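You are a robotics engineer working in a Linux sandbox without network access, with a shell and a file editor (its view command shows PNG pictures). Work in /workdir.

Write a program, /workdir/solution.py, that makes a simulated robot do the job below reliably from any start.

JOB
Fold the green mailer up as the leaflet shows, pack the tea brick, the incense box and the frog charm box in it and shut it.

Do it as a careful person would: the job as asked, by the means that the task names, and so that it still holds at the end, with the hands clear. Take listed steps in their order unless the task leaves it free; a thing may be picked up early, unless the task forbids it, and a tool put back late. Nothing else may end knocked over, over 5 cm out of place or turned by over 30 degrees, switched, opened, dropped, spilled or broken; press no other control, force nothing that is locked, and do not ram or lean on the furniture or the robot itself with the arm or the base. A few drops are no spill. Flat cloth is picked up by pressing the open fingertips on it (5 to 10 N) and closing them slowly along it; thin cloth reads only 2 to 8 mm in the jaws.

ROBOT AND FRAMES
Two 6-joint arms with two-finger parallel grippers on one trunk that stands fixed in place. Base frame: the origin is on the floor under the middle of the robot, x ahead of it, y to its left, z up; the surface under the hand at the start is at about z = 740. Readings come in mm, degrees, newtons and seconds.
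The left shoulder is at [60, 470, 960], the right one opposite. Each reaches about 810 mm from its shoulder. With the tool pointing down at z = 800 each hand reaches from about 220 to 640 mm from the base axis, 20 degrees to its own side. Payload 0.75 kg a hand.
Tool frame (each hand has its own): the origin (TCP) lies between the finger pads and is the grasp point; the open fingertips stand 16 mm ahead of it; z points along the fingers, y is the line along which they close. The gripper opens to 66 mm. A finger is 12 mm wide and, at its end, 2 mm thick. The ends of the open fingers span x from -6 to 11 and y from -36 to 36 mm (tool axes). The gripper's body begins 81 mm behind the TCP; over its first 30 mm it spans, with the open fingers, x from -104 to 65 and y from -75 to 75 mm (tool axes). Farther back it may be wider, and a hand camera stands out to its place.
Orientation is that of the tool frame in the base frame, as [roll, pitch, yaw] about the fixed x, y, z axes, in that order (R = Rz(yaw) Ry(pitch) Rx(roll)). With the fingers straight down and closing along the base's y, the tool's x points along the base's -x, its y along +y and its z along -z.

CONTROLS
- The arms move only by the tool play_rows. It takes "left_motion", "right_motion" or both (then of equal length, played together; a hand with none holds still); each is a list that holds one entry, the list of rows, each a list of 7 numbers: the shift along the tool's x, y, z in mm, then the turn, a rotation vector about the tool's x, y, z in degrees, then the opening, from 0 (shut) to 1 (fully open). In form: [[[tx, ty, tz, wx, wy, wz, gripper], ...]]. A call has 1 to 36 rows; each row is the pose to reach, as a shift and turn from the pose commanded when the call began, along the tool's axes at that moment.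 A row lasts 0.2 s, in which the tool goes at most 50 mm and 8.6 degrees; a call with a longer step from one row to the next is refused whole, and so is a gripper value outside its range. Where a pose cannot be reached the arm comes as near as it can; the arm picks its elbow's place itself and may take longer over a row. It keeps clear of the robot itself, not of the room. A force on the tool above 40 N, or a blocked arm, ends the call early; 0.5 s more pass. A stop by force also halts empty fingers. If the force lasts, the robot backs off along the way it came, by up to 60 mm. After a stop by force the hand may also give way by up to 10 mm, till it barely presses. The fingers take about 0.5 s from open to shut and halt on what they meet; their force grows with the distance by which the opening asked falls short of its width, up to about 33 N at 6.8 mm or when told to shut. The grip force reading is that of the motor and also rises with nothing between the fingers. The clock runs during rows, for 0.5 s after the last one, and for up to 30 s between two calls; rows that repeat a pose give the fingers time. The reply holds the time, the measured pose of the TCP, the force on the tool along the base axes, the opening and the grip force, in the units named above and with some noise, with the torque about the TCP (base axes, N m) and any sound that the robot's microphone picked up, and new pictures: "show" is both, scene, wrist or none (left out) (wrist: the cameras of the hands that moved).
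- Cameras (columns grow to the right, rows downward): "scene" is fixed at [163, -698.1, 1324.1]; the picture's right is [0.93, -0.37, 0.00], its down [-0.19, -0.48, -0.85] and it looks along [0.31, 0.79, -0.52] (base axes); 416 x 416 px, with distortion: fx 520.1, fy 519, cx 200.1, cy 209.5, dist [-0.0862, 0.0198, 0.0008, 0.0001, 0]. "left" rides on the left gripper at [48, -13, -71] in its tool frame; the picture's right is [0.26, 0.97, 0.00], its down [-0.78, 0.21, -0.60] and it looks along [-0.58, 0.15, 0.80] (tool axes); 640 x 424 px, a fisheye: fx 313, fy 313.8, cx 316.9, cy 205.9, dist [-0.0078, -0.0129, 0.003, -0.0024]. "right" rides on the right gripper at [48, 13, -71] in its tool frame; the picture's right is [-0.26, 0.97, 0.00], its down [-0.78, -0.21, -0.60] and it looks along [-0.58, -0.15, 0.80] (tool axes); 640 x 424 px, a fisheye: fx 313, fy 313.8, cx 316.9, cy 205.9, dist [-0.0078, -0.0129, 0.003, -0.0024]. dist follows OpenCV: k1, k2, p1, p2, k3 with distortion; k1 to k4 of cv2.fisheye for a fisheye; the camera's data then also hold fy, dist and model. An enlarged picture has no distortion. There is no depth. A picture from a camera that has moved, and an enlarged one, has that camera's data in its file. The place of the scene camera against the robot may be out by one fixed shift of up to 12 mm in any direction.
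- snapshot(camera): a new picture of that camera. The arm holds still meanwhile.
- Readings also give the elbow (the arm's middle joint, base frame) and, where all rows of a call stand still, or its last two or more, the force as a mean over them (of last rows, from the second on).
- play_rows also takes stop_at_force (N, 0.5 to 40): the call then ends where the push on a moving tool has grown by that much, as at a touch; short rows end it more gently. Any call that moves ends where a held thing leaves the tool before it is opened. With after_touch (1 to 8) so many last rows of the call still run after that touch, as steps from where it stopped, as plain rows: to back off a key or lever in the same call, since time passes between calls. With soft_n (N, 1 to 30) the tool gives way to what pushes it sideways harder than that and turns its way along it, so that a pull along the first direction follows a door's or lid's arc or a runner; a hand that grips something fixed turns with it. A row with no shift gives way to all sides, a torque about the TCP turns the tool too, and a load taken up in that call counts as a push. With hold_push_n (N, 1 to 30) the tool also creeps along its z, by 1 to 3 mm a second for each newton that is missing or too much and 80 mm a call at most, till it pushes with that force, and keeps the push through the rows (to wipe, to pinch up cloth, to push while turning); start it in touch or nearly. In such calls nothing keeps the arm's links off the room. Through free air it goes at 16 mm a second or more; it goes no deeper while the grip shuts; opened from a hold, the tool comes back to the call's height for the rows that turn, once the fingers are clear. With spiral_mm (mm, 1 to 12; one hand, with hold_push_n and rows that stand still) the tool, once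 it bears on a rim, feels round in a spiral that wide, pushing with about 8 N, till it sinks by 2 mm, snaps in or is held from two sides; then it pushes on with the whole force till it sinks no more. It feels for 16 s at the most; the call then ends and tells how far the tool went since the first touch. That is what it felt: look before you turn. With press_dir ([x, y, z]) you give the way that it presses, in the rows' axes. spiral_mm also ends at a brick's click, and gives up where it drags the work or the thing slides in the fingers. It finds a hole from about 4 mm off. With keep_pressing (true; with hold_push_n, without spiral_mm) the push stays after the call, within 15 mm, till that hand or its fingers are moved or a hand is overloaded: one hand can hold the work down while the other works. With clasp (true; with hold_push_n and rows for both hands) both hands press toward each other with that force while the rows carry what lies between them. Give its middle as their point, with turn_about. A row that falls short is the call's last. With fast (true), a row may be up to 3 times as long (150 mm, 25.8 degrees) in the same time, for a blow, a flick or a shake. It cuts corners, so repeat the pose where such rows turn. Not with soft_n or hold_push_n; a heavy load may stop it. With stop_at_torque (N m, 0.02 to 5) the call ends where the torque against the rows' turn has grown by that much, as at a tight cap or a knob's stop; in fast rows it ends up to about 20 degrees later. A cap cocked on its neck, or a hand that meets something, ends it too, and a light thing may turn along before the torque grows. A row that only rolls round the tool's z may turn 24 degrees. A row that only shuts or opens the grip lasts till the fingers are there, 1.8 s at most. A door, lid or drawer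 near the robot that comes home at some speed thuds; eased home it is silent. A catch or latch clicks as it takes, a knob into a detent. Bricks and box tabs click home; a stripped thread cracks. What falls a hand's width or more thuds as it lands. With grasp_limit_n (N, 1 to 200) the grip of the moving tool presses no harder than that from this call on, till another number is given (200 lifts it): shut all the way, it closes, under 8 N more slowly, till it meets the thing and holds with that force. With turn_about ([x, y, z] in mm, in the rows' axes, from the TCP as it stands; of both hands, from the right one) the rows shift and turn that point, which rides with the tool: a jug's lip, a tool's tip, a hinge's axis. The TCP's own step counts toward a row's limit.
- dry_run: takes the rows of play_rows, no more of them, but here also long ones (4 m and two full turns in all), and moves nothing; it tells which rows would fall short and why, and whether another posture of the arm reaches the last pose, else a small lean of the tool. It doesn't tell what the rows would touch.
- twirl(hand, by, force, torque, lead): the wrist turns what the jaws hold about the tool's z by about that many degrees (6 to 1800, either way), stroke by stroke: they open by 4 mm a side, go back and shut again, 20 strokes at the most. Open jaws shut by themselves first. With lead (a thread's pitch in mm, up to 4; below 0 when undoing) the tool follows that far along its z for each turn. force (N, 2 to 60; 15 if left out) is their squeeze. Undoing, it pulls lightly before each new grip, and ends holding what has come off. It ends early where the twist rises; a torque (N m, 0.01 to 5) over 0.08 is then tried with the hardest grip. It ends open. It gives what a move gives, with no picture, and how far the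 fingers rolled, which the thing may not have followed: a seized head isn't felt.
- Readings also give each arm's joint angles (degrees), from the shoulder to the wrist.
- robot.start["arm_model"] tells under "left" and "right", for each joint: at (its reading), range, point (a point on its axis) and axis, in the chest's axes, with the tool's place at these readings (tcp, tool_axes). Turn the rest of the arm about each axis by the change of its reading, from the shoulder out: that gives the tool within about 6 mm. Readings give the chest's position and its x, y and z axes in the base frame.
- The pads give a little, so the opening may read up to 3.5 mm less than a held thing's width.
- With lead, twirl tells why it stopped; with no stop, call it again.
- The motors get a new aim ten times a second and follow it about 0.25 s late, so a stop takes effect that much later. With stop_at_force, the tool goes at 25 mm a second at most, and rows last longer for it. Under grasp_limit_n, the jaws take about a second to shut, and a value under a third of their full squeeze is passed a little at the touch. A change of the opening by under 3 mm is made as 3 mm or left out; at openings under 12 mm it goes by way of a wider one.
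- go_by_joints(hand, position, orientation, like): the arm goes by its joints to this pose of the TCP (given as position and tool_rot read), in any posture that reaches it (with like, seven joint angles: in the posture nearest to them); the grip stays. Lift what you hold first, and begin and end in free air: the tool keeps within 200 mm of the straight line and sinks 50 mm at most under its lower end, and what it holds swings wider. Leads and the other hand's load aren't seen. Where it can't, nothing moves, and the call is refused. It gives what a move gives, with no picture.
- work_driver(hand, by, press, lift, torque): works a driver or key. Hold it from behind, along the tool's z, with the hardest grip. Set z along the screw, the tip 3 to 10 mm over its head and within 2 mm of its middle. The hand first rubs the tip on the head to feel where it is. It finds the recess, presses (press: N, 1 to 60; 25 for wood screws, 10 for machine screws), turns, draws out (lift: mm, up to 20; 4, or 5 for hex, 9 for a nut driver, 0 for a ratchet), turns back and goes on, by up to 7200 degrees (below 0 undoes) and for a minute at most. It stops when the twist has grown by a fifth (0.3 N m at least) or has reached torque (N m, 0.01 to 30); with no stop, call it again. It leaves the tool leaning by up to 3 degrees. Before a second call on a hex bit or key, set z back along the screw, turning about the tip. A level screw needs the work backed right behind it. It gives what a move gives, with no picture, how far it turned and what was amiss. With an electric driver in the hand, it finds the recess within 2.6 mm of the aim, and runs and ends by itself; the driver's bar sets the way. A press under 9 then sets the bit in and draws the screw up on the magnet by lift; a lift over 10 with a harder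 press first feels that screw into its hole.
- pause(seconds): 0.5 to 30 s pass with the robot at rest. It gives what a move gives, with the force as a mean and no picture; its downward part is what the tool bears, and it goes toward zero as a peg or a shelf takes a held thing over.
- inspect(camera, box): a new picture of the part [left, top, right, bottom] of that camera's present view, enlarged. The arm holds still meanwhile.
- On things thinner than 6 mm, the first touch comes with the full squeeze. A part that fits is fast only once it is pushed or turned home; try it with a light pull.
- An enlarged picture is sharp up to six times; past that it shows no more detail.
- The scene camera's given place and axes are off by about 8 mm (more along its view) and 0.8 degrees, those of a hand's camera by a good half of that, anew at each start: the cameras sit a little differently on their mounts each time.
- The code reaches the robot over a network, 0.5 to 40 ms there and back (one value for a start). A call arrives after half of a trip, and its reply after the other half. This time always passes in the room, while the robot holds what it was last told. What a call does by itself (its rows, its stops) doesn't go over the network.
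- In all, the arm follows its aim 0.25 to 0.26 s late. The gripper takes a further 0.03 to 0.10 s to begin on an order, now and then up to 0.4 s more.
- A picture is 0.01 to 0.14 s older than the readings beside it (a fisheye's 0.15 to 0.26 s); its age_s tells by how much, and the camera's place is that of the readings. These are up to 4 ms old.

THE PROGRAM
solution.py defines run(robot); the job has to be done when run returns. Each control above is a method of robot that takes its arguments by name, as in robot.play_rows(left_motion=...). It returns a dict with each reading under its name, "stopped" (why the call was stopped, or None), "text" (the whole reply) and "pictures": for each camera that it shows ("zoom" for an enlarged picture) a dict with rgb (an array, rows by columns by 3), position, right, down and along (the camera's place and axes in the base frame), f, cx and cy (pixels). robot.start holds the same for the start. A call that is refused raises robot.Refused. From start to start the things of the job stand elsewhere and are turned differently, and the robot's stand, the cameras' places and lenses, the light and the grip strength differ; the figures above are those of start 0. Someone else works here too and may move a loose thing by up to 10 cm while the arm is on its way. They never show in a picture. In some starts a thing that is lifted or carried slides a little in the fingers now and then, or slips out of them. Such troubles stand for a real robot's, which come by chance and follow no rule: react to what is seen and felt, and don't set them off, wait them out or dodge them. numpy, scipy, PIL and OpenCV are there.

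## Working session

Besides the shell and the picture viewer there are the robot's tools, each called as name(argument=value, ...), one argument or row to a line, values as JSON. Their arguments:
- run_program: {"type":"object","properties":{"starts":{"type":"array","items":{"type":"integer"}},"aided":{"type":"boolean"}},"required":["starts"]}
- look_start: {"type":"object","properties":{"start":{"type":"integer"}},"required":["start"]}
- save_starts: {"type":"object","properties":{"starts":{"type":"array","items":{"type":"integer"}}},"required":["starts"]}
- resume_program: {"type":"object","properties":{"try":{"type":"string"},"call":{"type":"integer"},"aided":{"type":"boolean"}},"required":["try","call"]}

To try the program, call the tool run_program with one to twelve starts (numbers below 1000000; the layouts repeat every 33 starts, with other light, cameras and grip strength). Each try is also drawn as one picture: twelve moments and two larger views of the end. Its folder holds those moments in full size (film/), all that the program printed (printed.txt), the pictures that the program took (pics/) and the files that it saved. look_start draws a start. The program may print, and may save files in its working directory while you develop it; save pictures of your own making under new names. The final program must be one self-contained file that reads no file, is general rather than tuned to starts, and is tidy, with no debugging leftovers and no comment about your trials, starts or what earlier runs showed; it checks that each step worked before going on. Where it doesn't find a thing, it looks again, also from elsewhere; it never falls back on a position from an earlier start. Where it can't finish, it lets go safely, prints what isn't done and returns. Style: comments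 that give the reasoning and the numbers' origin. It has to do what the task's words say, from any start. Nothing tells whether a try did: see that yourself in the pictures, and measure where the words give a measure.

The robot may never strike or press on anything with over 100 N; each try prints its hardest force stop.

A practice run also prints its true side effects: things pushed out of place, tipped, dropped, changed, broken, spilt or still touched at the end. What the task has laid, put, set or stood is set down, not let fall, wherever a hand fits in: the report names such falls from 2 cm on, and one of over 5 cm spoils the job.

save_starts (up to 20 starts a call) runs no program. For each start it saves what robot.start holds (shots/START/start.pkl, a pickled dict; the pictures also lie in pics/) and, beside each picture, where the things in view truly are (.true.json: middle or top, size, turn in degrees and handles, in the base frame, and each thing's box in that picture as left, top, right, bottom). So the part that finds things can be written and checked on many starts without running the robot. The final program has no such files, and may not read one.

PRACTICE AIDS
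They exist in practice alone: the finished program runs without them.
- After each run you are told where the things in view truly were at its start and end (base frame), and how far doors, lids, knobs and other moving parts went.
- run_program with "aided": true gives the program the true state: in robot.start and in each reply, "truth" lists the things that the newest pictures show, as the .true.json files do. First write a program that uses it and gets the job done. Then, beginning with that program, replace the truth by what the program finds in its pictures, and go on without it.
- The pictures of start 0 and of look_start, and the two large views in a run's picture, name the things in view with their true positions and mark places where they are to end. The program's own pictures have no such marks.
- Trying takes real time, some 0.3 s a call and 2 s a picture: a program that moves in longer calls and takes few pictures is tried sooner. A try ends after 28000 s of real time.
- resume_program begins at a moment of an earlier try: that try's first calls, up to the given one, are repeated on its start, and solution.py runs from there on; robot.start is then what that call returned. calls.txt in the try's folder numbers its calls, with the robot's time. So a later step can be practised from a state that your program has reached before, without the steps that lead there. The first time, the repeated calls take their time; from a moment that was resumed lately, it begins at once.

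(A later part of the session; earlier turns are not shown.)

```bash
cd /workdir; cat src/h_shut.py; awk '/== mark make_sides/,/== mark pack/' runs/122_start105/trace.txt | cut -c1-200 | grep -v "item \|carry" | head -70
```

```text
    # -- The lid

    def fold_tuck(self, top):
        """Pinches the tuck flap from the side and rolls it over. A mere push would bend the lid's crease instead."""
        arm, first, rest = self.own, self.fold('tuck'), set_after(top)

        def stroke(look, slant):
            def at(angle, grip=0.):
                pose = Pose((TUCK + 33, 46, CARD / 2), rz(-slant) @ upright(look, 0, 90), grip)
                return self.riding('tuck', pose, {'tuck': angle})
            enter, leave = at(first, .5), at(rest, .5)
            return ([enter.moved(-55 * enter.axes[:, 2]), enter, at(first), at(first)], [at(a) for a in steps(first, top, 5)],
                    [*(at(a) for a in steps(top, rest, 8)), leave, leave, leave.moved(-55 * leave.axes[:, 2])])
        strokes = {(look, 0, slant): stroke(look, slant) for look in (0, 180) for slant in (10, 20, 30)}
        enter, roll, leave = self.ranked(arm, strokes, ['tuck'])[0]
        tuck = [self.shaped({'tuck': a}).cloud([name for name in PANELS if name != 'tuck']) for a in (60, 90, top)]
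        self.hold_front(np.vstack([self.sweep(arm, enter + roll + leave), *tuck]), 22, 18)
        self.approach(arm, enter + roll + leave)
        self.go(arm, *enter, speed=10)
        self.peek('pinched')
        self.go(arm, *roll)
        self.peek('rolled')
        self.go(arm, *leave, speed=10)
        self.expect({'tuck': rest})
        self.let_go(self.other)

    def hold_rim(self):
        """The other hand pins the box by the far side wall, with the edges of its fingers: a tip could sink into that
        strip and stick. It is 10 mm wide, and the lid's wing passes close by. Returns points on that hand."""
        arm, pose = self.other, Pose((-8, -85, 75), upright(90, 0, -78), .5)
        for tries_left in (2, 1, 0, -1):
            if arm.push.any() and (np.abs(self.where(arm).at - pose.at) < (10, 4, 8)).all():
                return hand_points(*arm.pose(arm.goal), arm.grip)
            if tries_left < 0:
                raise Trouble('no hold on the side wall')
            self.hands_off()
            self.locate()
            self.bear_down(arm, [pose.moved(vec(0, -35, 30)), pose.moved(12 * UP), pose], 22)
            self.check_hold()
            self.report('rim', self.where(arm).at)

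    def fold_wing(self, top):
        """One finger takes the wing round till it nearly lies on the lid, while the other backs the lid."""
        arm, wing, holder = self.own, ('wing', 1), self.hold_rim()
        first = min(self.fold(wing) - 15, 50)

        def stroke(look, lean):
            poses = []
            for angle in [first, *steps(first, top, 6)]:
                point = self.spot(wing, vec(LID + 52, WING + np.interp(angle, (40, 120), (46, 36)), -.5), {wing: angle})
                behind = self.spot('lid', vec(LID + 52, 0, -np.interp(angle, (90, 130), (12, .5))))[0]
                axes = rz(np.interp(angle, (0, 80), (-25, 0))) @ upright(look, 0, lean)
                poses.append(finger_at(point, axes, X, np.clip((behind - point[0]) / 66, 0, 1)))
            leave = poses[:-int((top - 65) / 6):-2]
            return [poses[0].moved(-50 * poses[0].axes[:, 2]), *poses], leave + [leave[-1].moved(vec(0, 45, 30))]
        strokes = {(look, 0, lean): stroke(look, lean) for look in (90, -90) for lean in (50, 60, 70)}
        push, leave = self.ranked(arm, strokes, ['lid', wing], holder)[0]
        self.approach(arm, push + leave)
        self.go(arm, *push, speed=10)
        self.peek('wing')
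        self.go(arm, *leave)
        self.expect({wing: set_after(top)})

    def shut(self):
        """One finger bends the tuck flap in while the other pushes the lid down."""
        arm, holder = self.own, self.hold_rim()
        lid, first = self.fold('lid'), self.fold('tuck') - 15

        def stroke(look, aside, y):
            def wedge(lid, tuck):
                shape, lean = {'lid': lid, 'tuck': tuck}, np.interp(lid, (0, 50, 72), (0, -18, -25))
                point = self.spot('tuck', vec(TUCK + np.interp(lid, (50, 72), (34, 22)), y, -.5), shape)
                normal, on_lid = self.placed('lid', shape)[0][:, 2], self.spot('lid', vec(TUCK, y, -.5), shape)
                gap = (on_lid - point) @ normal / (ry(lean)[:, 0] @ normal) + np.interp(tuck, (60, 100), (15, 0))
                push = -UP * np.interp(tuck, (first + 15, first + 40), (0, 2.5))
                return finger_at(point, ry(lean) @ upright(look, 0, aside), X, np.clip(gap / 66, 0, 1), push)
            poses = [wedge(lid, tuck) for tuck in [first, *steps(first, 118, 6)]]
            poses += [wedge(angle, np.interp(angle, (50, 72), (118, 106))) for angle in steps(lid, 72, 3)]
            last = poses[-1]
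            on_lid = self.placed('lid', {'lid': 72})
            point = on_lid[0].T @ (last.at + last.axes[:, 1] * np.sign(last.axes[0, 1]) * 33 * last.grip - on_lid[1])
            press = [finger_at(self.spot('lid', point, {'lid': angle}), ry(np.interp(angle, (72, 78), (-25, 3))) @ upright(look, 0, aside),
                               -X, np.interp(angle, (72, 75, 80), (last.grip, last.grip + .05, 1)), -5 * UP) for angle in steps(72, 90, 1.5)]
            return [poses[0].moved(-30 * poses[0].axes[:, 2]), *poses], press
        strokes = {(look, 0, aside, y): stroke(look, aside, y) for look in (90, -90) for aside in (15, 20, 25, 30) for y in (-25, -10)}
        carry, press = self.ranked(arm, strokes, ['lid', 'tuck', 'front'], holder)[0]
        self.approach(arm, carry + press)
        for part in (carry[:-16], carry[-16:-8], carry[-8:], press):
            self.go(arm, *part, speed=10 if part is not press else 8)
            self.peek('shutting')
            if norm(self.where(arm).at - self.aim(arm).at) > 13:  # a lid that moves freely holds the hand back by 7 at most
                self.anchor(arm)
                self.expect({'lid': 45})
                raise Trouble('the lid has caught on something')
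        for force in (12, 20):
            self.go(arm, *[press[-1].moved(push=-force * UP)] * 2)
        self.peek('pressed')
        self.expect({'lid': 90, 'tuck': 90})
        self.let_go(self.other)
        self.hands_off()

    def press_lid(self):
        """Presses home a lid whose flaps have entered the box. Each press takes it some 7 mm further."""
        pose = Pose(self.spot('lid', vec(TUCK - 12, 0, 0)), upright(180, -self.LEAN))
        self.hands_off()
        self.bear_down(self.own, [pose.moved(height * UP) for height in (40, 12, 0)], 18)
        for _ in range(4):
            self.press(self.own, 18)
        self.expect({'lid': 90})
        self.hands_off()

577 == mark make_sides t 1643.1
583 # packing the tea brick -1 stage 0 [0] m 401 -2 -1 
591    gripped at 121 258 6 miss 0.1 0.5 0.8 F 0 -1 0 gap 45.5 | m 407.8 -1.1 -1.6 tea 124 256 9 -43/0 inc -102 -291 8 -89/0 fro 97 -284 8 3/0
592 ! ['stopped in row 5 (left hand): the held thing left the tool; the commanded pose is now the measured one']
594 TROUBLE Trouble('a move was cut short: stopped in row 5 (left hand): the held thing left the tool; the commanded pose is now the measured one') ['<lambda>:2071', 'put_in:1916', 'move:1862', 'pick:
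600 look 2 0 mis 0 d 1.1 1.4 0.6
606 # packing the tea brick 1 stage 0 [1] m 401 -2 -1 
614    gripped at 121 260 6 miss -0.6 0.7 1.3 F 2 0 0 gap 45.5 | m 407.8 -1.1 -1.6 tea 124 258 9 -44/0 inc -102 -291 8 -89/0 fro 97 -284 8 3/0
615    carried at -30 270 28 miss -0.0 -0.9 -1.1 F 2 -2 -2 gap 45.5 | m 407.7 -1.3 -1.7 tea -27 270 32 3/0 inc -101 -291 8 -89/0 fro 98 -284 8 3/0
627    gripped at -23 271 6 miss -0.2 0.1 0.9 F -1 0 0 gap 45.5 | m 407.7 -1.3 -1.7 tea -28 271 9 2/0 inc -101 -291 8 -89/0 fro 98 -284 8 3/0
628    carried at -24 272 26 miss -1.9 1.3 -3.2 F 1 -0 -2 gap 45.5 | m 407.7 -1.3 -1.7 tea -29 272 28 2/0 inc -101 -291 8 -89/0 fro 98 -284 8 3/0
629 look 1 0 mis 0 d 0.6 1.4 0.6
630    over at -3 23 88 miss -0.8 0.4 -1.1 F 1 -2 -0 gap 45.5 | m 407.6 -1.3 -1.7 tea -6 23 91 -0/0 inc -101 -291 8 -89/0 fro 98 -284 8 3/0
632    down at 9 23 9 miss 1.0 -0.3 0.8 F 0 -0 -0 gap 45.5 | m 408.4 -1.6 -1.7 tea 4 23 12 -0/0 inc -102 -291 8 -89/0 fro 97 -284 8 3/0
642    left at -58 206 236 miss -0.3 -0.2 1.8 F 1 -1 1 gap 65.6 | m 408.3 -1.7 -1.7 tea 4 23 11 -0/0 inc -102 -290 8 -89/0 fro 97 -284 8 3/0
642 # packing the tea brick 1 stage 1 [2] m 401 -2 -1 
642 # packing the incense box 1 stage 0 [0] m 401 -2 -1 
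648    gripped at -100 -294 6 miss 1.5 0.5 1.4 F 0 1 0 gap 35.2 | m 408.2 -1.9 -1.6 tea 4 23 11 -0/0 inc -100 -290 8 -89/0 fro 97 -284 8 3/0
649 ! ['stopped in row 16 (right hand): the held thing left the tool; the commanded pose is now the measured one']
651 TROUBLE Trouble('a move was cut short: stopped in row 16 (right hand): the held thing left the tool; the commanded pose is now the measured one') ['<lambda>:2071', 'put_in:1913', 'pick:1847', 'go:
657 look 2 0 mis 0 d 0.8 1.2 0.7
663 # packing the incense box 1 stage 0 [1] m 401 -2 -1 
673    gripped at -58 -283 5 miss 0.5 0.3 0.2 F 0 -0 0 gap 35.2 | m 408.2 -1.9 -1.6 tea 4 23 11 -0/0 inc -58 -281 8 -47/0 fro 97 -284 8 3/0
674    carried at -11 -270 29 miss -1.3 -1.6 -0.3 F -3 -2 -1 gap 35.2 | m 408.2 -1.9 -1.6 tea 4 23 11 -0/0 inc -14 -270 31 1/0 fro 97 -284 8 3/0
675 look 1 0 mis 0 d 1.7 1.6 0.7
676    over at -2 -28 90 miss -0.1 -0.4 1.3 F -1 -1 -2 gap 35.2 | m 408.4 -1.7 -1.7 tea 4 23 11 -0/0 inc -5 -28 93 -0/0 fro 97 -284 8 3/0
678    down at 9 -28 9 miss 0.8 0.2 0.5 F -2 -2 -2 gap 35.2 | m 408.4 -1.6 -1.7 tea 4 23 11 -0/0 inc 6 -27 11 -0/0 fro 97 -284 8 3/0
688    left at -49 -207 229 miss 0.6 -0.1 0.6 F 1 -0 -1 gap 64.2 | m 408.3 -1.7 -1.7 tea 4 23 11 -0/0 inc 6 -27 11 -0/0 fro 97 -284 8 3/0
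688 # packing the incense box 1 stage 1 [2] m 402 -2 -1 
688 # packing the frog charm box 1 stage 0 [0] m 402 -2 -1 
695    gripped at 98 -284 6 miss 1.0 0.7 1.5 F 0 0 -0 gap 43.6 | m 408.2 -1.9 -1.6 tea 4 23 11 -0/0 inc 7 -27 11 -0/0 fro 97 -283 9 2/0
696    carried at -12 -268 28 miss -0.2 0.2 -1.4 F -0 -0 -0 gap 43.6 | m 408.2 -1.9 -1.6 tea 4 23 11 -0/0 inc 7 -27 11 -0/0 fro -14 -268 29 3/0
697 look 1 0 mis 0 d 1.6 1.7 0.7
698    over at -3 15 90 miss -1.4 -0.9 0.6 F -4 -6 -3 gap 43.6 | m 408.3 -1.6 -1.8 tea 4 23 11 -0/0 inc 7 -27 11 -0/0 fro -7 15 91 2/0
700    down at 9 16 29 miss 0.6 0.5 4.3 F 1 2 1 gap 43.3 | m 408.6 -1.2 -1.7 tea 5 22 11 -0/0 inc 7 -28 11 -0/0 fro 4 16 29 -0/0
709    left at -49 -206 230 miss 0.3 0.0 1.6 F -1 1 -0 gap 66.0 | m 408.7 -1.0 -1.7 tea 5 22 11 -0/0 inc 7 -28 11 -0/0 fro 4 16 28 -0/0
709 # packing the frog charm box 1 stage 1 [1] m 402 -2 -1 
709 == mark pack t 1989.8
```

```bash
cd /workdir/src; ST="122_start103@506" ./mk.sh tb.py
```

```text
122_start103@506 506
```

resume_program(
  try="122_start103",
  call=506,
  aided=true,
)

```text
start 103: the program ran to its end; ended at 1869 s after 136 calls; force stops 0; side effects: none; picture: runs/123_start103/film.png
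truly, at the start (base frame, mm): green mailer middle [314.0, -37.0, 741.0], turned -107.0 degrees; tea brick middle [591.0, 302.0, 748.0], turned -176.0 degrees; green mailer inside top [318.0, -38.0, 743.0], turned -107.0 degrees; incense box middle [591.0, -298.0, 748.0], turned 76.0 degrees; frog charm box middle [505.0, -339.0, 748.0], turned -179.0 degrees; green mailer right lid wing middle [443.0, -183.0, 741.0], turned to 0.0 degrees (shut 90.0, open 0.0); green mailer right back ear middle [362.0, -164.0, 741.0], turned to 0.0 degrees (shut 90.0, open 0.0); green mailer left outer wall middle [350.0, 79.0, 741.0], turned to -0.0 degrees (shut 90.0, open 0.0); green mailer left wall top middle [360.0, 115.0, 741.0], turned to -0.0 degrees (shut 90.0, open 0.0); green mailer left back ear middle [424.0, 41.0, 741.0], turned to 0.0 degrees (shut 90.0, open 0.0); green mailer right inner wall middle [257.0, -224.0, 741.0], turned to -0.0 degrees (shut 90.0, open 0.0); green mailer left front ear middle [266.0, 89.0, 741.0], turned to -0.0 degrees (shut 90.0, open 0.0); green mailer right wall top middle [268.0, -189.0, 741.0], turned to -0.0 degrees (shut 90.0, open 0.0); green mailer left inner wall middle [371.0, 149.0, 741.0], turned to -0.0 degrees (shut 90.0, open 0.0); green mailer right outer wall middle [278.0, -154.0, 741.0], turned to -0.0 degrees (shut 90.0, open 0.0); green mailer back wall middle [394.0, -62.0, 741.0], turned to -0.0 degrees (shut 90.0, open 0.0)
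truly, at the end (base frame, mm): green mailer middle [402.0, 7.0, 741.0], turned -90.0 degrees; tea brick middle [407.0, 31.0, 751.0], turned -177.0 degrees; green mailer inside top [406.0, 7.0, 743.0], turned -90.0 degrees; incense box middle [407.0, -20.0, 751.0], turned 0.0 degrees; frog charm box middle [408.0, 23.0, 768.0], turned 180.0 degrees; green mailer right lid wing middle [454.0, -94.0, 857.0], turned to 0.0 degrees (shut 90.0, open 0.0); green mailer left lid wing middle [453.0, 109.0, 857.0], turned to 1.2 degrees (shut 90.0, open 0.0); green mailer right wall top middle [402.0, -78.0, 809.0], turned to 90.4 degrees (shut 90.0, open 0.0); green mailer left wall top middle [402.0, 92.0, 809.0], turned to 89.6 degrees (shut 90.0, open 0.0); green mailer tuck flap middle [451.0, 7.0, 936.0], turned to 6.0 degrees (shut 90.0, open 0.0); green mailer right outer wall middle [402.0, -81.0, 775.0], turned to 89.6 degrees (shut 90.0, open 0.0); green mailer right inner wall middle [402.0, -74.0, 776.0], turned to 89.0 degrees (shut 90.0, open 0.0); green mailer right back ear middle [431.0, -78.0, 774.0], turned to 89.4 degrees (shut 90.0, open 0.0); green mailer left outer wall middle [402.0, 96.0, 775.0], turned to 89.6 degrees (shut 90.0, open 0.0); green mailer left front ear middle [373.0, 92.0, 774.0], turned to 89.4 degrees (shut 90.0, open 0.0); green mailer left inner wall middle [402.0, 88.0, 776.0], turned to 89.8 degrees (shut 90.0, open 0.0)
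truly, parts that move: green mailer right lid wing turns from 90 (shut) to 0 (open) degrees: 0 at the start, 0 to 0.1 on the way, 0 at the end; green mailer right back ear turns from 90 (shut) to 0 (open) degrees: 0 at the start, -29.5 to 169 on the way, 89.4 at the end; green mailer left outer wall turns from 90 (shut) to 0 (open) degrees: -0 at the start, -0.1 to 90.4 on the way, 89.6 at the end; green mailer left wall top turns from 90 (shut) to 0 (open) degrees: -0 at the start, -0.2 to 104 on the way, 89.6 at the end; green mailer left back ear turns from 90 (shut) to 0 (open) degrees: 0 at the start, -29.5 to 168.7 on the way, 89.4 at the end; green mailer right inner wall turns from 90 (shut) to 0 (open) degrees: -0 at the start, -0 to 112.2 on the way, 89 at the end; green mailer left front ear turns from 90 (shut) to 0 (open) degrees: -0 at the start, -28.5 to 171.9 on the way, 89.4 at the end; green mailer right wall top turns from 90 (shut) to 0 (open) degrees: -0 at the start, -0.5 to 102.8 on the way, 90.4 at the end
END 642 1869.0
```

```bash
cd /workdir; grep -B3 -A1 "dragged" runs/123_start103/trace.txt | cut -c1-170; grep -c TROUBLE runs/123_start103/trace.txt; cat src/a_math.py src/b_arm.py
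```

```text
523      carry tea brick None 0 [381. 270. 740.]
523      drag tea brick [-65.   -0.5   0. ] [ 0.2 -0.1 -1. ]
527 item tea w 0.93 ok 596 294 184 d 1.8 1.0 1
530    dragged at 130 299 20 miss 4.1 2.3 2.7 F 2 -1 7 gap 0.0 | m 402.0 7.0 0.0 tea 125 291 8 5/0 inc 189 -305 8 76/0 fro 103 -346 8 1/0
537 look 2 0 mis 0 d 0.4 0.3 0.1
--
570 item inc w 1.00 ok 590 -306 76 d 0.9 0.4 0
570      drag incense box [-46.4  45.5   0. ] [ 0.2  0.1 -1. ]
572 item inc w 1.00 ok 589 -306 76 d 0.4 0.9 0
575    dragged at 145 -262 17 miss 2.3 -2.6 1.1 F 1 -3 7 gap 0.0 | m 402.0 7.2 0.0 tea 5 24 11 3/0 inc 145 -262 8 76/0 fro 103 -346 8 1/0
580 look 2 0 mis 0 d 0.6 0.2 0.1
0
"""Folds the green mailer as its leaflet shows, packs three small boxes in it and shuts it.

The hand cameras first look at the flat blank from many postures, which calibrates both arms against it. From then
on a model of the mailer, with an angle for each crease, is fitted to their pictures after every step, and a step
that did not take is done again. One hand folds while the other holds the work.
"""
import copy
import itertools
import re

import cv2
import numpy as np
from scipy.optimize import least_squares
from scipy.spatial import KDTree
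from scipy.spatial.transform import Rotation

# Units are mm, degrees and newtons throughout.
X, Y, UP = np.eye(3)
NONE = np.zeros(3)
TABLE, TABLE_EDGE = 740.0, 250  # the height of its top, and an x beyond which there is sure to be table


class Trouble(Exception):
    """A step did not work; the text says what is amiss."""


def vec(*numbers):
    return np.array(numbers, float)


def sin(angle):
    return np.sin(np.radians(angle))


def cos(angle):
    return np.cos(np.radians(angle))


def atan2(y, x):
    return np.degrees(np.arctan2(y, x))


def wrap(angle):
    return (angle + 180) % 360 - 180


def norm(v):
    return float(np.linalg.norm(v))


def turn(vector):
    return Rotation.from_rotvec(np.radians(vector)).as_matrix()


def turn_of(matrix):
    return np.degrees(Rotation.from_matrix(matrix).as_rotvec())


def ry(angle):
    c, s = cos(angle), sin(angle)
    return np.array([[c, 0, s], [0, 1, 0], [-s, 0, c]])


def rz(angle):
    c, s = cos(angle), sin(angle)
    return np.array([[c, -s, 0], [s, c, 0], [0, 0, 1]])


def upright(yaw, lean_x=0, lean_y=0):
    """A tool that points down with its camera looking toward `yaw` (it closes across that way),
    then leant so that the wrist goes toward +x and +y by the given angles."""
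    return turn([-lean_y, lean_x, 0]) @ rz(yaw) @ ry(180)


def steps(first, last, most):
    """Values after `first` up to `last`, at most `most` apart."""
    return np.linspace(first, last, int(np.ceil(abs(last - first) / most - 1e-9)) + 1)[1:]


# ---------------------------------------------------------------------------------------------------------------
# Arms and hands

# The hand in its tool frame, measured in the cameras' pictures. A finger tapers: for each z, its least and
# greatest x and its thickness. The blocks are the finger rail, the motor, the two cameras and the wrist.
TIP = vec(3.5, 0, 16)
FINGER = np.array([(-72, -23, 24, 31), (-62, -23, 24, 31), (-50, -31, 32, 27), (-41, -27, 28, 26), (-29, -22, 21, 23),
                   (-14, -14.5, 16, 16.5), (4, -6, 11, 8), (10, -2.5, 8, 4.5), (16, .5, 6.5, 1.5)])
BLOCKS = np.array([[(-30, -79, -98), (30, 79, -72)], [(-42, -36, -135), (35, 36, -72)],
                   [(35, -24, -92), (63, 24, -70)], [(-118, -23, -130), (-75, 23, -97)],
                   [(-85, -20, -136), (-40, 20, -110)], [(-30, -30, -230), (30, 30, -135)]], float)
# The trunk's deck overhangs the near edge of the table: how far it juts out, and its lower and upper side.
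DECK = (175, 815, 855)


def block_points(low, high, spacing=12):
    axes = [np.linspace(a, b, int((b - a) / spacing) + 2) for a, b in zip(low, high)]
    points = np.stack(np.meshgrid(*axes, indexing='ij'), -1).reshape(-1, 3)
    return points[((points == low) | (points == high)).any(1)]


BODY_POINTS = np.vstack([block_points(*block) for block in BLOCKS])
FINGER_POINTS = np.array([(x, y, z) for z, a, b, t in FINGER for x in np.linspace(a, b, 4) for y in (0, t / 2, t)])


def hand_points(tcp, axes, grip):
    finger = FINGER_POINTS + 33 * grip * Y
    return np.vstack([finger, finger * [1, -1, 1], BODY_POINTS]) @ axes.T + tcp


def hand_distance(tcp, axes, grip, points):
    """How near the given points come to a hand; 0 where one is inside it, and 50 at most."""
    local = (points - tcp) @ axes
    local = local[(np.abs(local + (28, 0, 107)) < (140, 130, 173)).all(1)]
    if not len(local):
        return 50.0
    outside = np.maximum(np.abs(local - BLOCKS.mean(1)[:, None]) - np.diff(BLOCKS, axis=1) / 2, 0)
    body = np.sqrt(np.einsum('bpk,bpk->bp', outside, outside).min())
    x, y, z = local[:, 0], np.abs(local[:, 1]) - 33 * grip, local[:, 2]
    low, high, thick = (np.interp(z, FINGER[:, 0], FINGER[:, k]) for k in (1, 2, 3))
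    gaps = np.c_[.9 * np.maximum(low - x, x - high), np.maximum(-y, .9 * (y - thick)), np.maximum(z - 16, -72 - z)]
    return min(body, np.linalg.norm(np.maximum(gaps, 0), axis=1).min(), 50.0)


def deck_distance(points):
    front, low, high = DECK
    above = np.maximum(points[:, 2] - high, low - points[:, 2])
    return np.hypot(np.maximum(points[:, 0] - front, 0), np.maximum(above, 0)).min()


def leaflet_distance(points):
    """The leaflet leans back by 30 degrees behind the work, so the hands keep on this side of such a plane."""
    return ((580 - points[:, 0]) * cos(30) + (points[:, 2] - TABLE) * sin(30)).min()


def clutter_distance(points):
    """Other people's things stand at the table's two ends, up to 130 mm high."""
    return np.maximum(330 - np.abs(points[:, 1]), points[:, 2] - TABLE - 130).min()


class Arm:
    """One arm: its kinematics, its calibration and what it was last told."""

    REAL = [0, 1, 3, 4, 5, 6]  # the third of the seven joints listed is fixed

    def __init__(self, start, name):
        model = start['arm_model'][name]
        points = np.array(model['point'])[self.REAL]
        self.name, self.sign = name, 1 if name == 'left' else -1
        self.limits = np.array(model['range'])[self.REAL]
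        self.shoulder = points[1] + np.round(start['chest position'])
        upper = points[2] - points[1]
        self.upper, self.fore = norm(upper), norm(points[4] - points[2])
        self.reach = norm(model['tcp'] - points[4])
        self.kink = atan2(norm(upper[:2]), upper[2]) - model['at'][1]
        # What the readings are off by: six joint zeros, the arm's foot, the camera's place and its turn.
        self.errors = np.zeros(15)
        self.read(start)
        self.goal, self.sent = self.q.copy(), self.q.copy()
        self.grip, self.push = self.gap / 66, NONE
        self.load = None  # the item that it carries
        # For the posture from which it watches the mailer: what its camera is still off by, and where it sees
        # green that is not the mailer's.
        self.watch_error, self.other_green = np.zeros(6), None

    def chain(self, q):
        """TCP, tool axes, and a point and the axis of each joint."""
        waist = rz(-self.sign * q[0])
        forearm = waist @ ry(q[1] + q[2])
        rolled = forearm @ rz(-self.sign * q[3])
        tool = rolled @ ry(q[4]) @ rz(-self.sign * q[5])
        elbow = self.shoulder + self.upper * waist @ vec(sin(q[1] + self.kink), 0, cos(q[1] + self.kink))
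        wrist = elbow + self.fore * forearm[:, 2]
        points = np.array([self.shoulder, self.shoulder, elbow, wrist, wrist, wrist])
        axes = np.array([-self.sign * UP, waist[:, 1], waist[:, 1], -self.sign * forearm[:, 2], rolled[:, 1],
                         -self.sign * tool[:, 2]])
        return wrist + self.reach * tool[:, 2], tool, points, axes

    def jacobian(self, q):
        tcp, _, points, axes = self.chain(q)
        return np.vstack([np.radians(np.cross(axes, tcp - points).T), axes.T])

    def read(self, reply):
        """Take the readings over. The pose is given more finely than the joints, so it refines them."""
        if self.name + '_position' not in reply:
            return
        q = np.array(reply[self.name + '_joint angles'])[self.REAL]
        tcp, tool = self.chain(q)[:2]
        seen = Rotation.from_euler('xyz', reply[self.name + '_tool_rot'], degrees=True).as_matrix()
        miss = np.r_[reply[self.name + '_position'] - tcp, turn_of(seen @ tool.T)]
        weight = vec(10, 10, 10, 20, 20, 20)
        system = np.vstack([self.jacobian(q) * weight[:, None], 30 * np.eye(6)])
        self.q = q + np.linalg.lstsq(system, np.r_[miss * weight, np.zeros(6)], rcond=None)[0]
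        self.gap = reply[self.name + '_finger_gap']
        self.force = np.array(reply[self.name + '_wrist_force'])

    def pose(self, q, errors=None):
        """Where the TCP and its axes truly are when the joints read q."""
        errors = self.errors if errors is None else errors
        tcp, tool = self.chain(q + errors[:6])[:2]
        return tcp + errors[6:9], tool

    def postures(self, tcp, tool):
        """The joint readings that give this true pose: none, or the wrist bent either way."""
        to_wrist = tcp - self.errors[6:9] - self.reach * tool[:, 2] - self.shoulder
        span, bearing = norm(to_wrist), atan2(to_wrist[1], to_wrist[0])
        if span > self.upper + self.fore - 2 or span < 100:
            return []
        slope = atan2(norm(to_wrist[:2]), to_wrist[2])
        upper = slope - np.degrees(np.arccos((self.upper ** 2 + span ** 2 - self.fore ** 2) / (2 * self.upper * span)))
        fore = slope + np.degrees(np.arccos((self.fore ** 2 + span ** 2 - self.upper ** 2) / (2 * self.fore * span)))
        rest = (rz(bearing) @ ry(fore)).T @ tool
        roll, bend = atan2(rest[1, 2], rest[0, 2]), atan2(norm(rest[:2, 2]), rest[2, 2])
        spin = atan2(rest[2, 1], -rest[2, 0])
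        found = [vec(-self.sign * bearing, upper - self.kink, fore - upper + self.kink, -self.sign * wrap(roll + half),
                     way * bend, -self.sign * wrap(spin + half)) - self.errors[:6] for half, way in ((0, 1), (180, -1))]
        return [q for q in found if self.margin(q) > 1]

    def margin(self, q):
        return min((q - self.limits[:, 0]).min(), (self.limits[:, 1] - q).min())

    def ease(self, q):
        """Degrees to spare before a joint's stop, or the stretched elbow or wrist, where control gets poor."""
        return min(self.margin(q) + 15, abs(q[4]), q[2] - self.kink)

    def command(self, q, heading):
        """The joints to ask for so that the soft arm is at q and exerts self.push, its joints going the ways `heading`.

        Sag, friction band and stiffness (N m per degree) are fitted to the gap between commands and readings.
        """
        tcp, _, points, axes = self.chain(q)
        at_wrist, at_tcp = (-(np.cross(p - points, UP) * axes).sum(1) for p in (points[4], tcp))
        sag = vec(0, -1.22 * at_wrist[1] / 400, -.33 * at_wrist[2] / 250, -.0023 * at_tcp[3], -.001 * at_tcp[4], 0)
        band = vec(.18, 1.05 * at_wrist[1] / 400, .4 * at_wrist[2] / 250, .15, .25, .15)
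        torque = np.cross(axes, tcp - points) @ self.push / 1000
        # Under load the friction is less sure, so a lead that would take from the push is left out.
        heading = np.where(heading * torque < -.3, 0, heading)
        return q + sag + band * heading + torque / vec(2.6, 3.8, 6.2, 1.1, 2.2, .5)

    def camera(self, picture, q, errors=None):
        """A picture of the hand's camera, with the camera put where it truly was."""
        errors = self.errors if errors is None else errors
        (read_at, read_axes), (at, axes) = self.chain(q)[:2], self.pose(q, errors)
        change = axes @ turn(errors[12:]) @ read_axes.T
        place = at + axes @ (read_axes.T @ (picture['position'] - read_at) + errors[9:12])
        return dict(picture, position=place, **{k: change @ picture[k] for k in ('right', 'down', 'along')})
```

```bash
cd /workdir; cat src/c_card.py; sed -n 1,95p src/d_see.py; sed -n 324,400p src/d_see.py
```

```text
# ---------------------------------------------------------------------------------------------------------------
# The mailer
#
# Its frame has the origin on the table under the middle of the base, x toward the lid and y to the left. The
# die-cut was measured in enlarged pictures of the flat blank. The card is 3 mm thick and hinges about its middle.

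CARD = 3.0
WALL, LID, TUCK, TUCK_END = 50.5, 117.6, 215.0, 277.7  # creases and end along x
EAR, WING, SIDE, TOP, INNER, INNER_END = 84.9, 77.1, 88.3, 155.2, 162.1, 228.1  # and along y
SIDE_CREASES = [('side', 1), ('top', 1), ('inner', 1)]
# Where the mailer is worked on (x, y, yaw): aslant while it is flat and long, then square before the robot.
SLANT_PLACES, SQUARE_PLACE = [(350, -8, 45), (350, 8, -45)], (396, 0, 0)
BASE_POINTS = [(6, -40), (6, -20), (0, -40), (0, -20), (0, -55)]


def both(half):
    return half + [(x, -y) for x, y in half[::-1]]


def mirrored(outline, x=1, y=1):
    return [(a * x, b * y) for a, b in outline][::x * y]


def die_cut():
    """For each panel: the one it hangs on, the way from that to it, its crease's distance that way, its outline."""
    ear = [(116, EAR), (114.6, 106.7), (99.8, 132.1), (58, 132.1), (54.1, 128.2), (53.8, EAR)]
    wing = [(210.2, WING), (189.2, 135.8), (162, 135.8), (138.9, 115.7), (126.6, 99.5), (121.3, 85.1), (120.3, WING)]
    panels = {
        'base': (None, X, 0, both([(WALL, SIDE), (-WALL, SIDE)])),
        'front': ('base', -X, WALL, both([(-WALL, 86), (-117.8, 86), (-117.8, 10.8), (-110, 7.7), (-107, 2)])),
        'back': ('base', X, WALL, both([(LID, 86), (WALL, 86)])),
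        'lid': ('back', X, LID, both([(TUCK, 78.1), (LID, 78.1)])),
        'tuck': ('lid', X, TUCK, both([(TUCK_END, 51.1), (274.6, 61.4), (266.3, 69.6), (255.8, 72.8), (TUCK, 72.8)]))}
    for s in (1, -1):
        panels['front ear', s] = ('front', s * Y, EAR, mirrored(ear, -1, s))
        panels['back ear', s] = ('back', s * Y, EAR, mirrored(ear, 1, s))
        panels['wing', s] = ('lid', s * Y, WING, mirrored(wing, 1, s))
        panels['side', s] = ('base', s * Y, SIDE, mirrored([(52, SIDE), (52, TOP), (-52, TOP), (-52, SIDE)], 1, s))
        panels['top', s] = (('side', s), s * Y, TOP, mirrored([(48, TOP), (48, INNER), (-48, INNER), (-48, TOP)], 1, s))
        panels['inner', s] = (('top', s), s * Y, INNER, mirrored(
            [(48, INNER), (45, INNER_END), (9, INNER_END), (8, 231.2), (-8, 231.2), (-9, INNER_END), (-45, INNER_END),
             (-48, INNER)], 1, s))
    return {name: (parent, way, crease, np.c_[outline, np.full(len(outline), CARD / 2)])
            for name, (parent, way, crease, outline) in panels.items()}


def fill(outline, spacing=7):
    """Points over a flat panel and along its edges."""
    low, high = outline.min(0), outline.max(0)
    contour = outline[:, :2].astype(np.float32)
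    inside = [(x, y, CARD / 2) for x in np.arange(low[0], high[0], spacing) for y in np.arange(low[1], high[1], spacing)
              if cv2.pointPolygonTest(contour, (x, y), False) > 0]
    edges = [np.linspace(a, b, int(norm(b - a) / spacing) + 2) for a, b in zip(outline, np.roll(outline, -1, 0))]
    return np.vstack([np.reshape(inside, (-1, 3))] + edges)


PANELS = die_cut()
PANEL_POINTS = {name: fill(panel[3]) for name, panel in PANELS.items()}
CREASES = list(PANELS)[1:]  # each is named after the panel that it carries
FURTHER_CREASES = {'back': ['lid'], 'lid': ['tuck'], **{('side', s): [('top', s), ('inner', s)] for s in (1, -1)},
                   **{('top', s): [('inner', s)] for s in (1, -1)}}  # the parallel ones that each carries


def fold_range(name):
    """The angles at which a crease can rest. It springs back, so that no panel stays much beyond square."""
    ranges = {'front': (-1, 93), 'back': (-1, 93), 'side': (-1, 92), 'top': (-6, 115), 'inner': (-6, 125), 'lid': (-30, 100),
              'front ear': (-25, 100), 'back ear': (-25, 100), 'wing': (-35, 105), 'tuck': (-35, 105)}
    return ranges[name if isinstance(name, str) else name[0]]


def folded(folds, axes=np.eye(3), shift=NONE):
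    """For each panel the turn and shift that take it from the flat blank to its place."""
    placed = {None: (axes, shift)}
    for name, (parent, way, crease, _) in PANELS.items():
        axes, shift = placed[parent]
        hinge, fold = way * crease + UP * CARD / 2, turn(np.cross(way, UP) * folds.get(name, 0))
        placed[name] = axes @ fold, shift + axes @ (hinge - fold @ hinge)
    return placed


def set_after(angle):
    """Where a crease comes to rest after being bent this far: it keeps a good half, beyond the first 10 degrees."""
    return .57 * max(angle - 10, 0)


class Flap:
    """Creases that are bent together, and the point of a panel's cut edge by which they are worked."""

    def __init__(self, creases, panel, edge):
        self.creases, self.panel, self.edge = creases, panel, edge
        self.way = PANELS[panel][1]

    def along(self, angle):
        """The way from the crease to the edge, when the flap is bent by `angle`."""
        return self.way * cos(angle) + UP * sin(angle)

    def tool(self, stance, lean):
        """A hand that leans the flap's way. The stance tells how far it looks, and leans, to the left of that."""
        look, aside = stance
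        return turn(np.cross(UP, self.way) * lean) @ rz(atan2(self.way[1], self.way[0])) @ upright(look, 0, aside)


class Mailer:
    """Where the mailer lies and how far each crease is folded."""

    def __init__(self, x, y, yaw, folds=()):
        self.x, self.y, self.yaw = x, y, yaw
        self.folds = {**dict.fromkeys(PANELS, 0.0), **dict(folds)}

    @property
    def origin(self):
        return vec(self.x, self.y, TABLE)

    def changed(self, changes):
        """A copy with other values for 'x', 'y', 'yaw' or folds."""
        place = [changes.get(k, getattr(self, k)) for k in ('x', 'y', 'yaw')]
        return Mailer(*place, {name: changes.get(name, fold) for name, fold in self.folds.items()})

    def value(self, key):
        return self.folds[key] if key in self.folds else getattr(self, key)

    def placements(self):
        return folded(self.folds, rz(self.yaw), self.origin)

    def cloud(self, without=()):
        placed = self.placements()
        return np.vstack([points @ placed[name][0].T + placed[name][1] for name, points in PANEL_POINTS.items()
                          if name not in without] + [np.zeros((0, 3))])


ASIDE = (0, 12, -12, 24, -24)
STANCES = list(itertools.product((90, -90), ASIDE))  # in which the jaws close across a flap's edge
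FRONT_FLAP = Flap(['front'], 'front', (-117.8, 45))
TUCK_FLAP = Flap(['tuck'], 'tuck', (TUCK_END, 20))
INNER_FLAP = Flap(SIDE_CREASES[1:], ('inner', 1), (22, INNER_END))


class Item:
    """One of the three small boxes. Its yaw is that of its long side; the jaws close across that."""

    def __init__(self, name, size, text, hues):
        self.name, self.size, self.text, self.hues = name, vec(*size), text, hues
        self.at, self.yaw = None, 0.  # the middle of its underside, in the base frame

    def cloud(self):
        half = self.size * (.5, .5, 0)
        return block_points(-half, self.size - half, 8) @ rz(self.yaw).T + self.at

    def looks(self, x, y):
        """For each of its hues: how much of it there is at these points of its top, and where that counts. Each box
        bears the same frog's head, scaled to its width, over a line of text."""
        length, width, _ = self.size
        u, v, inset = np.abs(x) / width, y / width, np.minimum(length / 2 - np.abs(x), width / 2 - np.abs(y))
        eye = np.hypot(u - .142, v - .27)
        ink = ((np.hypot(u / .277, (v - .107) / .18) < 1) | (eye < .092)) & (eye > .045)
        ink = ink + .5 * (np.abs(x) < self.text[0] / 2) * (np.abs(y + .278 * width) < self.text[1] / 2)
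        return {hue: look for hue, look in zip(self.hues, (((inset > 0) - ink, inset > -6), (ink, inset > 2))) if hue}


# Name, size, the length and height of the text on top, and the hues of box and print that stand out from the table.
ITEMS = [('tea brick', (75, 46, 17), (61, 6.4), (None, 'red')), ('incense box', (70, 36, 16), (48, 8), ('purple', None)),
         ('frog charm box', (48, 44, 17), (40, 4.2), ('yellow', 'green'))]

# ---------------------------------------------------------------------------------------------------------------
# Seeing the mailer

def project(picture, points):
    """Pixels of points given in the base frame."""
    offset = np.atleast_2d(points) - picture['position']
    x, y, z = (offset @ picture[k] for k in ('right', 'down', 'along'))
    k = picture.get('dist')
    if picture.get('model') == 'fisheye':
        radius = np.hypot(x, y) + 1e-9
        angle = np.arctan2(radius, z)
        inner = np.minimum(angle, 1.3) ** 2  # the lens's polynomial means nothing outside the picture
        scale = angle * (1 + inner * (k[0] + inner * (k[1] + inner * (k[2] + inner * k[3])))) / radius
        u, v = x * scale, y * scale
    else:
        u, v = x / np.maximum(z, 1), y / np.maximum(z, 1)
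        if k is not None:
            square = np.minimum(u * u + v * v, 1)
            scale = 1 + square * (k[0] + square * k[1])
            u, v = u * scale, v * scale
    return np.c_[picture['f'] * u + picture['cx'], picture.get('fy', picture['f']) * v + picture['cy']]


def developed(picture):
    """The picture with more layers. The card's faces are green, and its cut edges are thin brown lines: `brown` is
    blind to grey and to that green. Brightness counts against the pale table, which fills much of any picture."""
    rgb = cv2.GaussianBlur(picture['rgb'].astype(np.float32), (0, 0), .7) + 6
    rgb /= np.percentile(rgb.mean(2), 85)
    green, bright, brown = 2 * rgb[..., 1] / (rgb[..., 0] + rgb[..., 2]) - 1, rgb.mean(2), rgb @ np.float32((.55, .45, -1))
    line = cv2.GaussianBlur(brown, (0, 0), .9) - cv2.GaussianBlur(brown, (0, 0), 3)
    line[cv2.dilate(cv2.morphologyEx(np.uint8(np.abs(brown) > .15), cv2.MORPH_OPEN, np.ones((6, 6))), np.ones((9, 9))) > 0] = 0
    # Votes for and against card being there. The dark hands and floor tell nothing, nor does print on the card.
    is_card = ((green > .25) & (bright > .12) & (brown < .15)) | (line > .02)
    _, patches, sizes, _ = cv2.connectedComponentsWithStats(np.uint8((bright > .48) & ~is_card), connectivity=4)
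    votes = np.float32(is_card) - ((patches > 0) & (sizes[patches, cv2.CC_STAT_AREA] > 2500))
    votes, line_votes = (cv2.resize(layer, None, fx=.5, fy=.5) for layer in (votes, np.clip(line / .015 - 1, 0, 1)))
    return dict(picture, colour=rgb, green=green, bright=bright, line=line, votes=votes, line_votes=line_votes,
                no_line=np.float32(cv2.dilate(line_votes, np.ones((5, 5))) < .1))


def sample(layer, pixels, outside=-1.):
    pixels = pixels.astype(np.float32)
    rows = pixels.reshape(-1, 1, 2) if pixels.ndim == 2 else pixels
    found = cv2.remap(layer, rows[..., 0], rows[..., 1], cv2.INTER_LINEAR, borderValue=outside)
    return found.reshape(pixels.shape[:-1])


def shifted(picture, change):
    spin = turn(change[3:])
    return dict(picture, position=picture['position'] + change[:3],
                **{k: spin @ picture[k] for k in ('right', 'down', 'along')})


def search_blank(pictures, cell=4):
    """The flat blank's rough place: the best match of its shape with the green seen on the table."""
    x, y = np.meshgrid(np.arange(-200, 960, cell), np.arange(-640, 640, cell), indexing='ij')
    ground = np.stack([x, y, np.full(x.shape, TABLE + CARD)], -1).reshape(-1, 3)
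    votes = np.zeros(x.shape, np.float32)
    for picture in pictures:
        pixels = project(picture, ground).reshape(*x.shape, 2)
        votes += sample(picture['votes'], pixels / 2, 0)
    votes = np.clip(votes / 2, -1, 1)
    half, best = 320 // cell, (-1e9,)
    for yaw in range(-180, 180, 3):
        shape = np.zeros((2 * half + 1,) * 2, np.float32)
        for panel in PANELS.values():
            cv2.fillPoly(shape, [np.int32((panel[3] @ rz(yaw).T)[:, 1::-1] / cell + half + .5)], 1)
        shape = 2 * shape - cv2.dilate(shape, np.ones((13, 13)))
        _, score, _, (column, row) = cv2.minMaxLoc(cv2.matchTemplate(votes, shape, cv2.TM_CCORR) / np.abs(shape).sum())
        best = max(best, (score, x[row + half, 0], y[0, column + half], yaw))
    return Mailer(*map(float, best[1:])), best[0]


def edge_samples(spacing=4):
    """Points along all the panels' edges on the flat blank: the panel's number, the point, the edge's direction."""
    found = []
    for number, (_, _, _, outline) in enumerate(PANELS.values()):
        for a, b in zip(outline, np.roll(outline, -1, 0)):
            length = norm(b - a)
            found += [(number, a + s * (b - a) / length, (b - a) / length)
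                      for s in np.linspace(.5, length - .5, int(length / spacing) + 2)]
    return map(np.array, zip(*found))


def panel_map():
    """The flat blank drawn with two cells to the mm, each holding the number of its panel or -1."""
    cells = np.full((1200, 1200), -1, np.int16)
    for number, (_, _, _, outline) in enumerate(PANELS.values()):
        cv2.fillPoly(cells, [np.int32(16 * (outline[:, 1::-1] + 300))], number, shift=3)
    return cells


def panel_at(points):
    cells = np.clip(2 * points[..., :2] + 600.5, 0, 1199).astype(int)
    return PANEL_MAP[cells[..., 0], cells[..., 1]]

def lid_by_print(pictures, mailer):
    """A lid that is nearly shut lies within the box's outline, so its edges tell little. Its print tells more: seen
    from two sides, it falls on the same spots only at the right angle. Gives how alike they are there, and the angle."""
    x, y = np.mgrid[LID + 8:TUCK - 8, -70:70]

    def likeness(angle):
        axes, shift = mailer.changed({'lid': angle}).placements()['lid']
        points = np.c_[x.ravel(), y.ravel(), np.zeros(x.size)] @ axes.T + shift
        faces = [sample(picture['bright'], project(picture, points).reshape(*x.shape, 2)) for picture in pictures]
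        return np.corrcoef([(face - cv2.GaussianBlur(face, (0, 0), 10)).ravel() for face in faces])[0, 1]
    return max((likeness(angle), angle) for angle in range(45, 97))


def hue_layer(picture, hue):
    """Up to 1, how much each pixel has of the hue, against the table. Ratios of colours hold in shadow too."""
    table = np.median(picture['colour'][np.abs(picture['bright'] - .9) < .15], axis=0)
    red, green, blue = np.moveaxis(np.log(picture['colour'] / table), 2, 0)
    amount, none, full = {'red': (np.minimum(red - green, red - blue) - np.maximum(green - blue - .3, 0), .12, .65),
                          'green': (np.minimum(green - red, green - blue), 0, .3),
                          'purple': (np.minimum(blue - green, 3 * (red - green)), .08, .28),
                          'yellow': (np.minimum(red - blue, green - blue) - 2 * np.maximum(green - red - .15, 0), .3, .85)}[hue]
    layer = np.clip((amount - none) / (full - none), 0, 1)
    return layer - hue_layer(picture, 'yellow') if hue == 'red' else layer  # wood has red shadows, so it counts against


def find_item(picture, item, around, reach):
    """The best match of the item's top with the picture, coarse to fine, within `reach` of a point on the surface that
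    it lies on. Gives its worth (1 is perfect, 0 no better than bare table), place and yaw."""
    layers, at, yaw = {hue: hue_layer(picture, hue) for hue in item.hues if hue}, vec(*around), 0
    for cell, reach, turns in ((3, reach, range(0, 360, 12)), (1, 6, range(-8, 9, 2)), (.5, 1.5, np.arange(-1.5, 2, .5))):
        def soft(layer):
            return cv2.GaussianBlur(np.float32(layer), (0, 0), max(1.5 / cell, .8))
        half, shift, best = int(50 / cell), int(reach / cell), (-1e9,)
        x, y = cell * np.mgrid[-half - shift:half + shift + 1, -half - shift:half + shift + 1]
        pixels = project(picture, at + np.c_[x.ravel(), y.ravel(), np.full(x.size, item.size[2])]).reshape(*x.shape, 2)
        seen = {hue: soft(sample(layer, pixels, 0)) for hue, layer in layers.items()}
        x, y = (grid[shift:-shift, shift:-shift] for grid in (x, y))
        for angle in yaw + vec(*turns):
            worth = 0
            for hue, (look, counts) in item.looks(x * cos(angle) + y * sin(angle), y * cos(angle) - x * sin(angle)).items():
                look = soft(look) * counts
                shared = cv2.matchTemplate(seen[hue], look, cv2.TM_CCORR)
                present = cv2.matchTemplate(seen[hue] ** 2, np.float32(counts), cv2.TM_CCORR)
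                gain = np.clip(shared / np.maximum(present, .01), 1, 4)  # glare may leave only a quarter of a hue
                worth += gain * (2 * shared - gain * present) / np.vdot(look, look)
            _, top, _, (column, row) = cv2.minMaxLoc(worth / len(seen))
            best = max(best, (top, row - shift, column - shift, angle))
        at, yaw = at + cell * vec(*best[1:3], 0), best[3]
    return best[0], at, yaw
```

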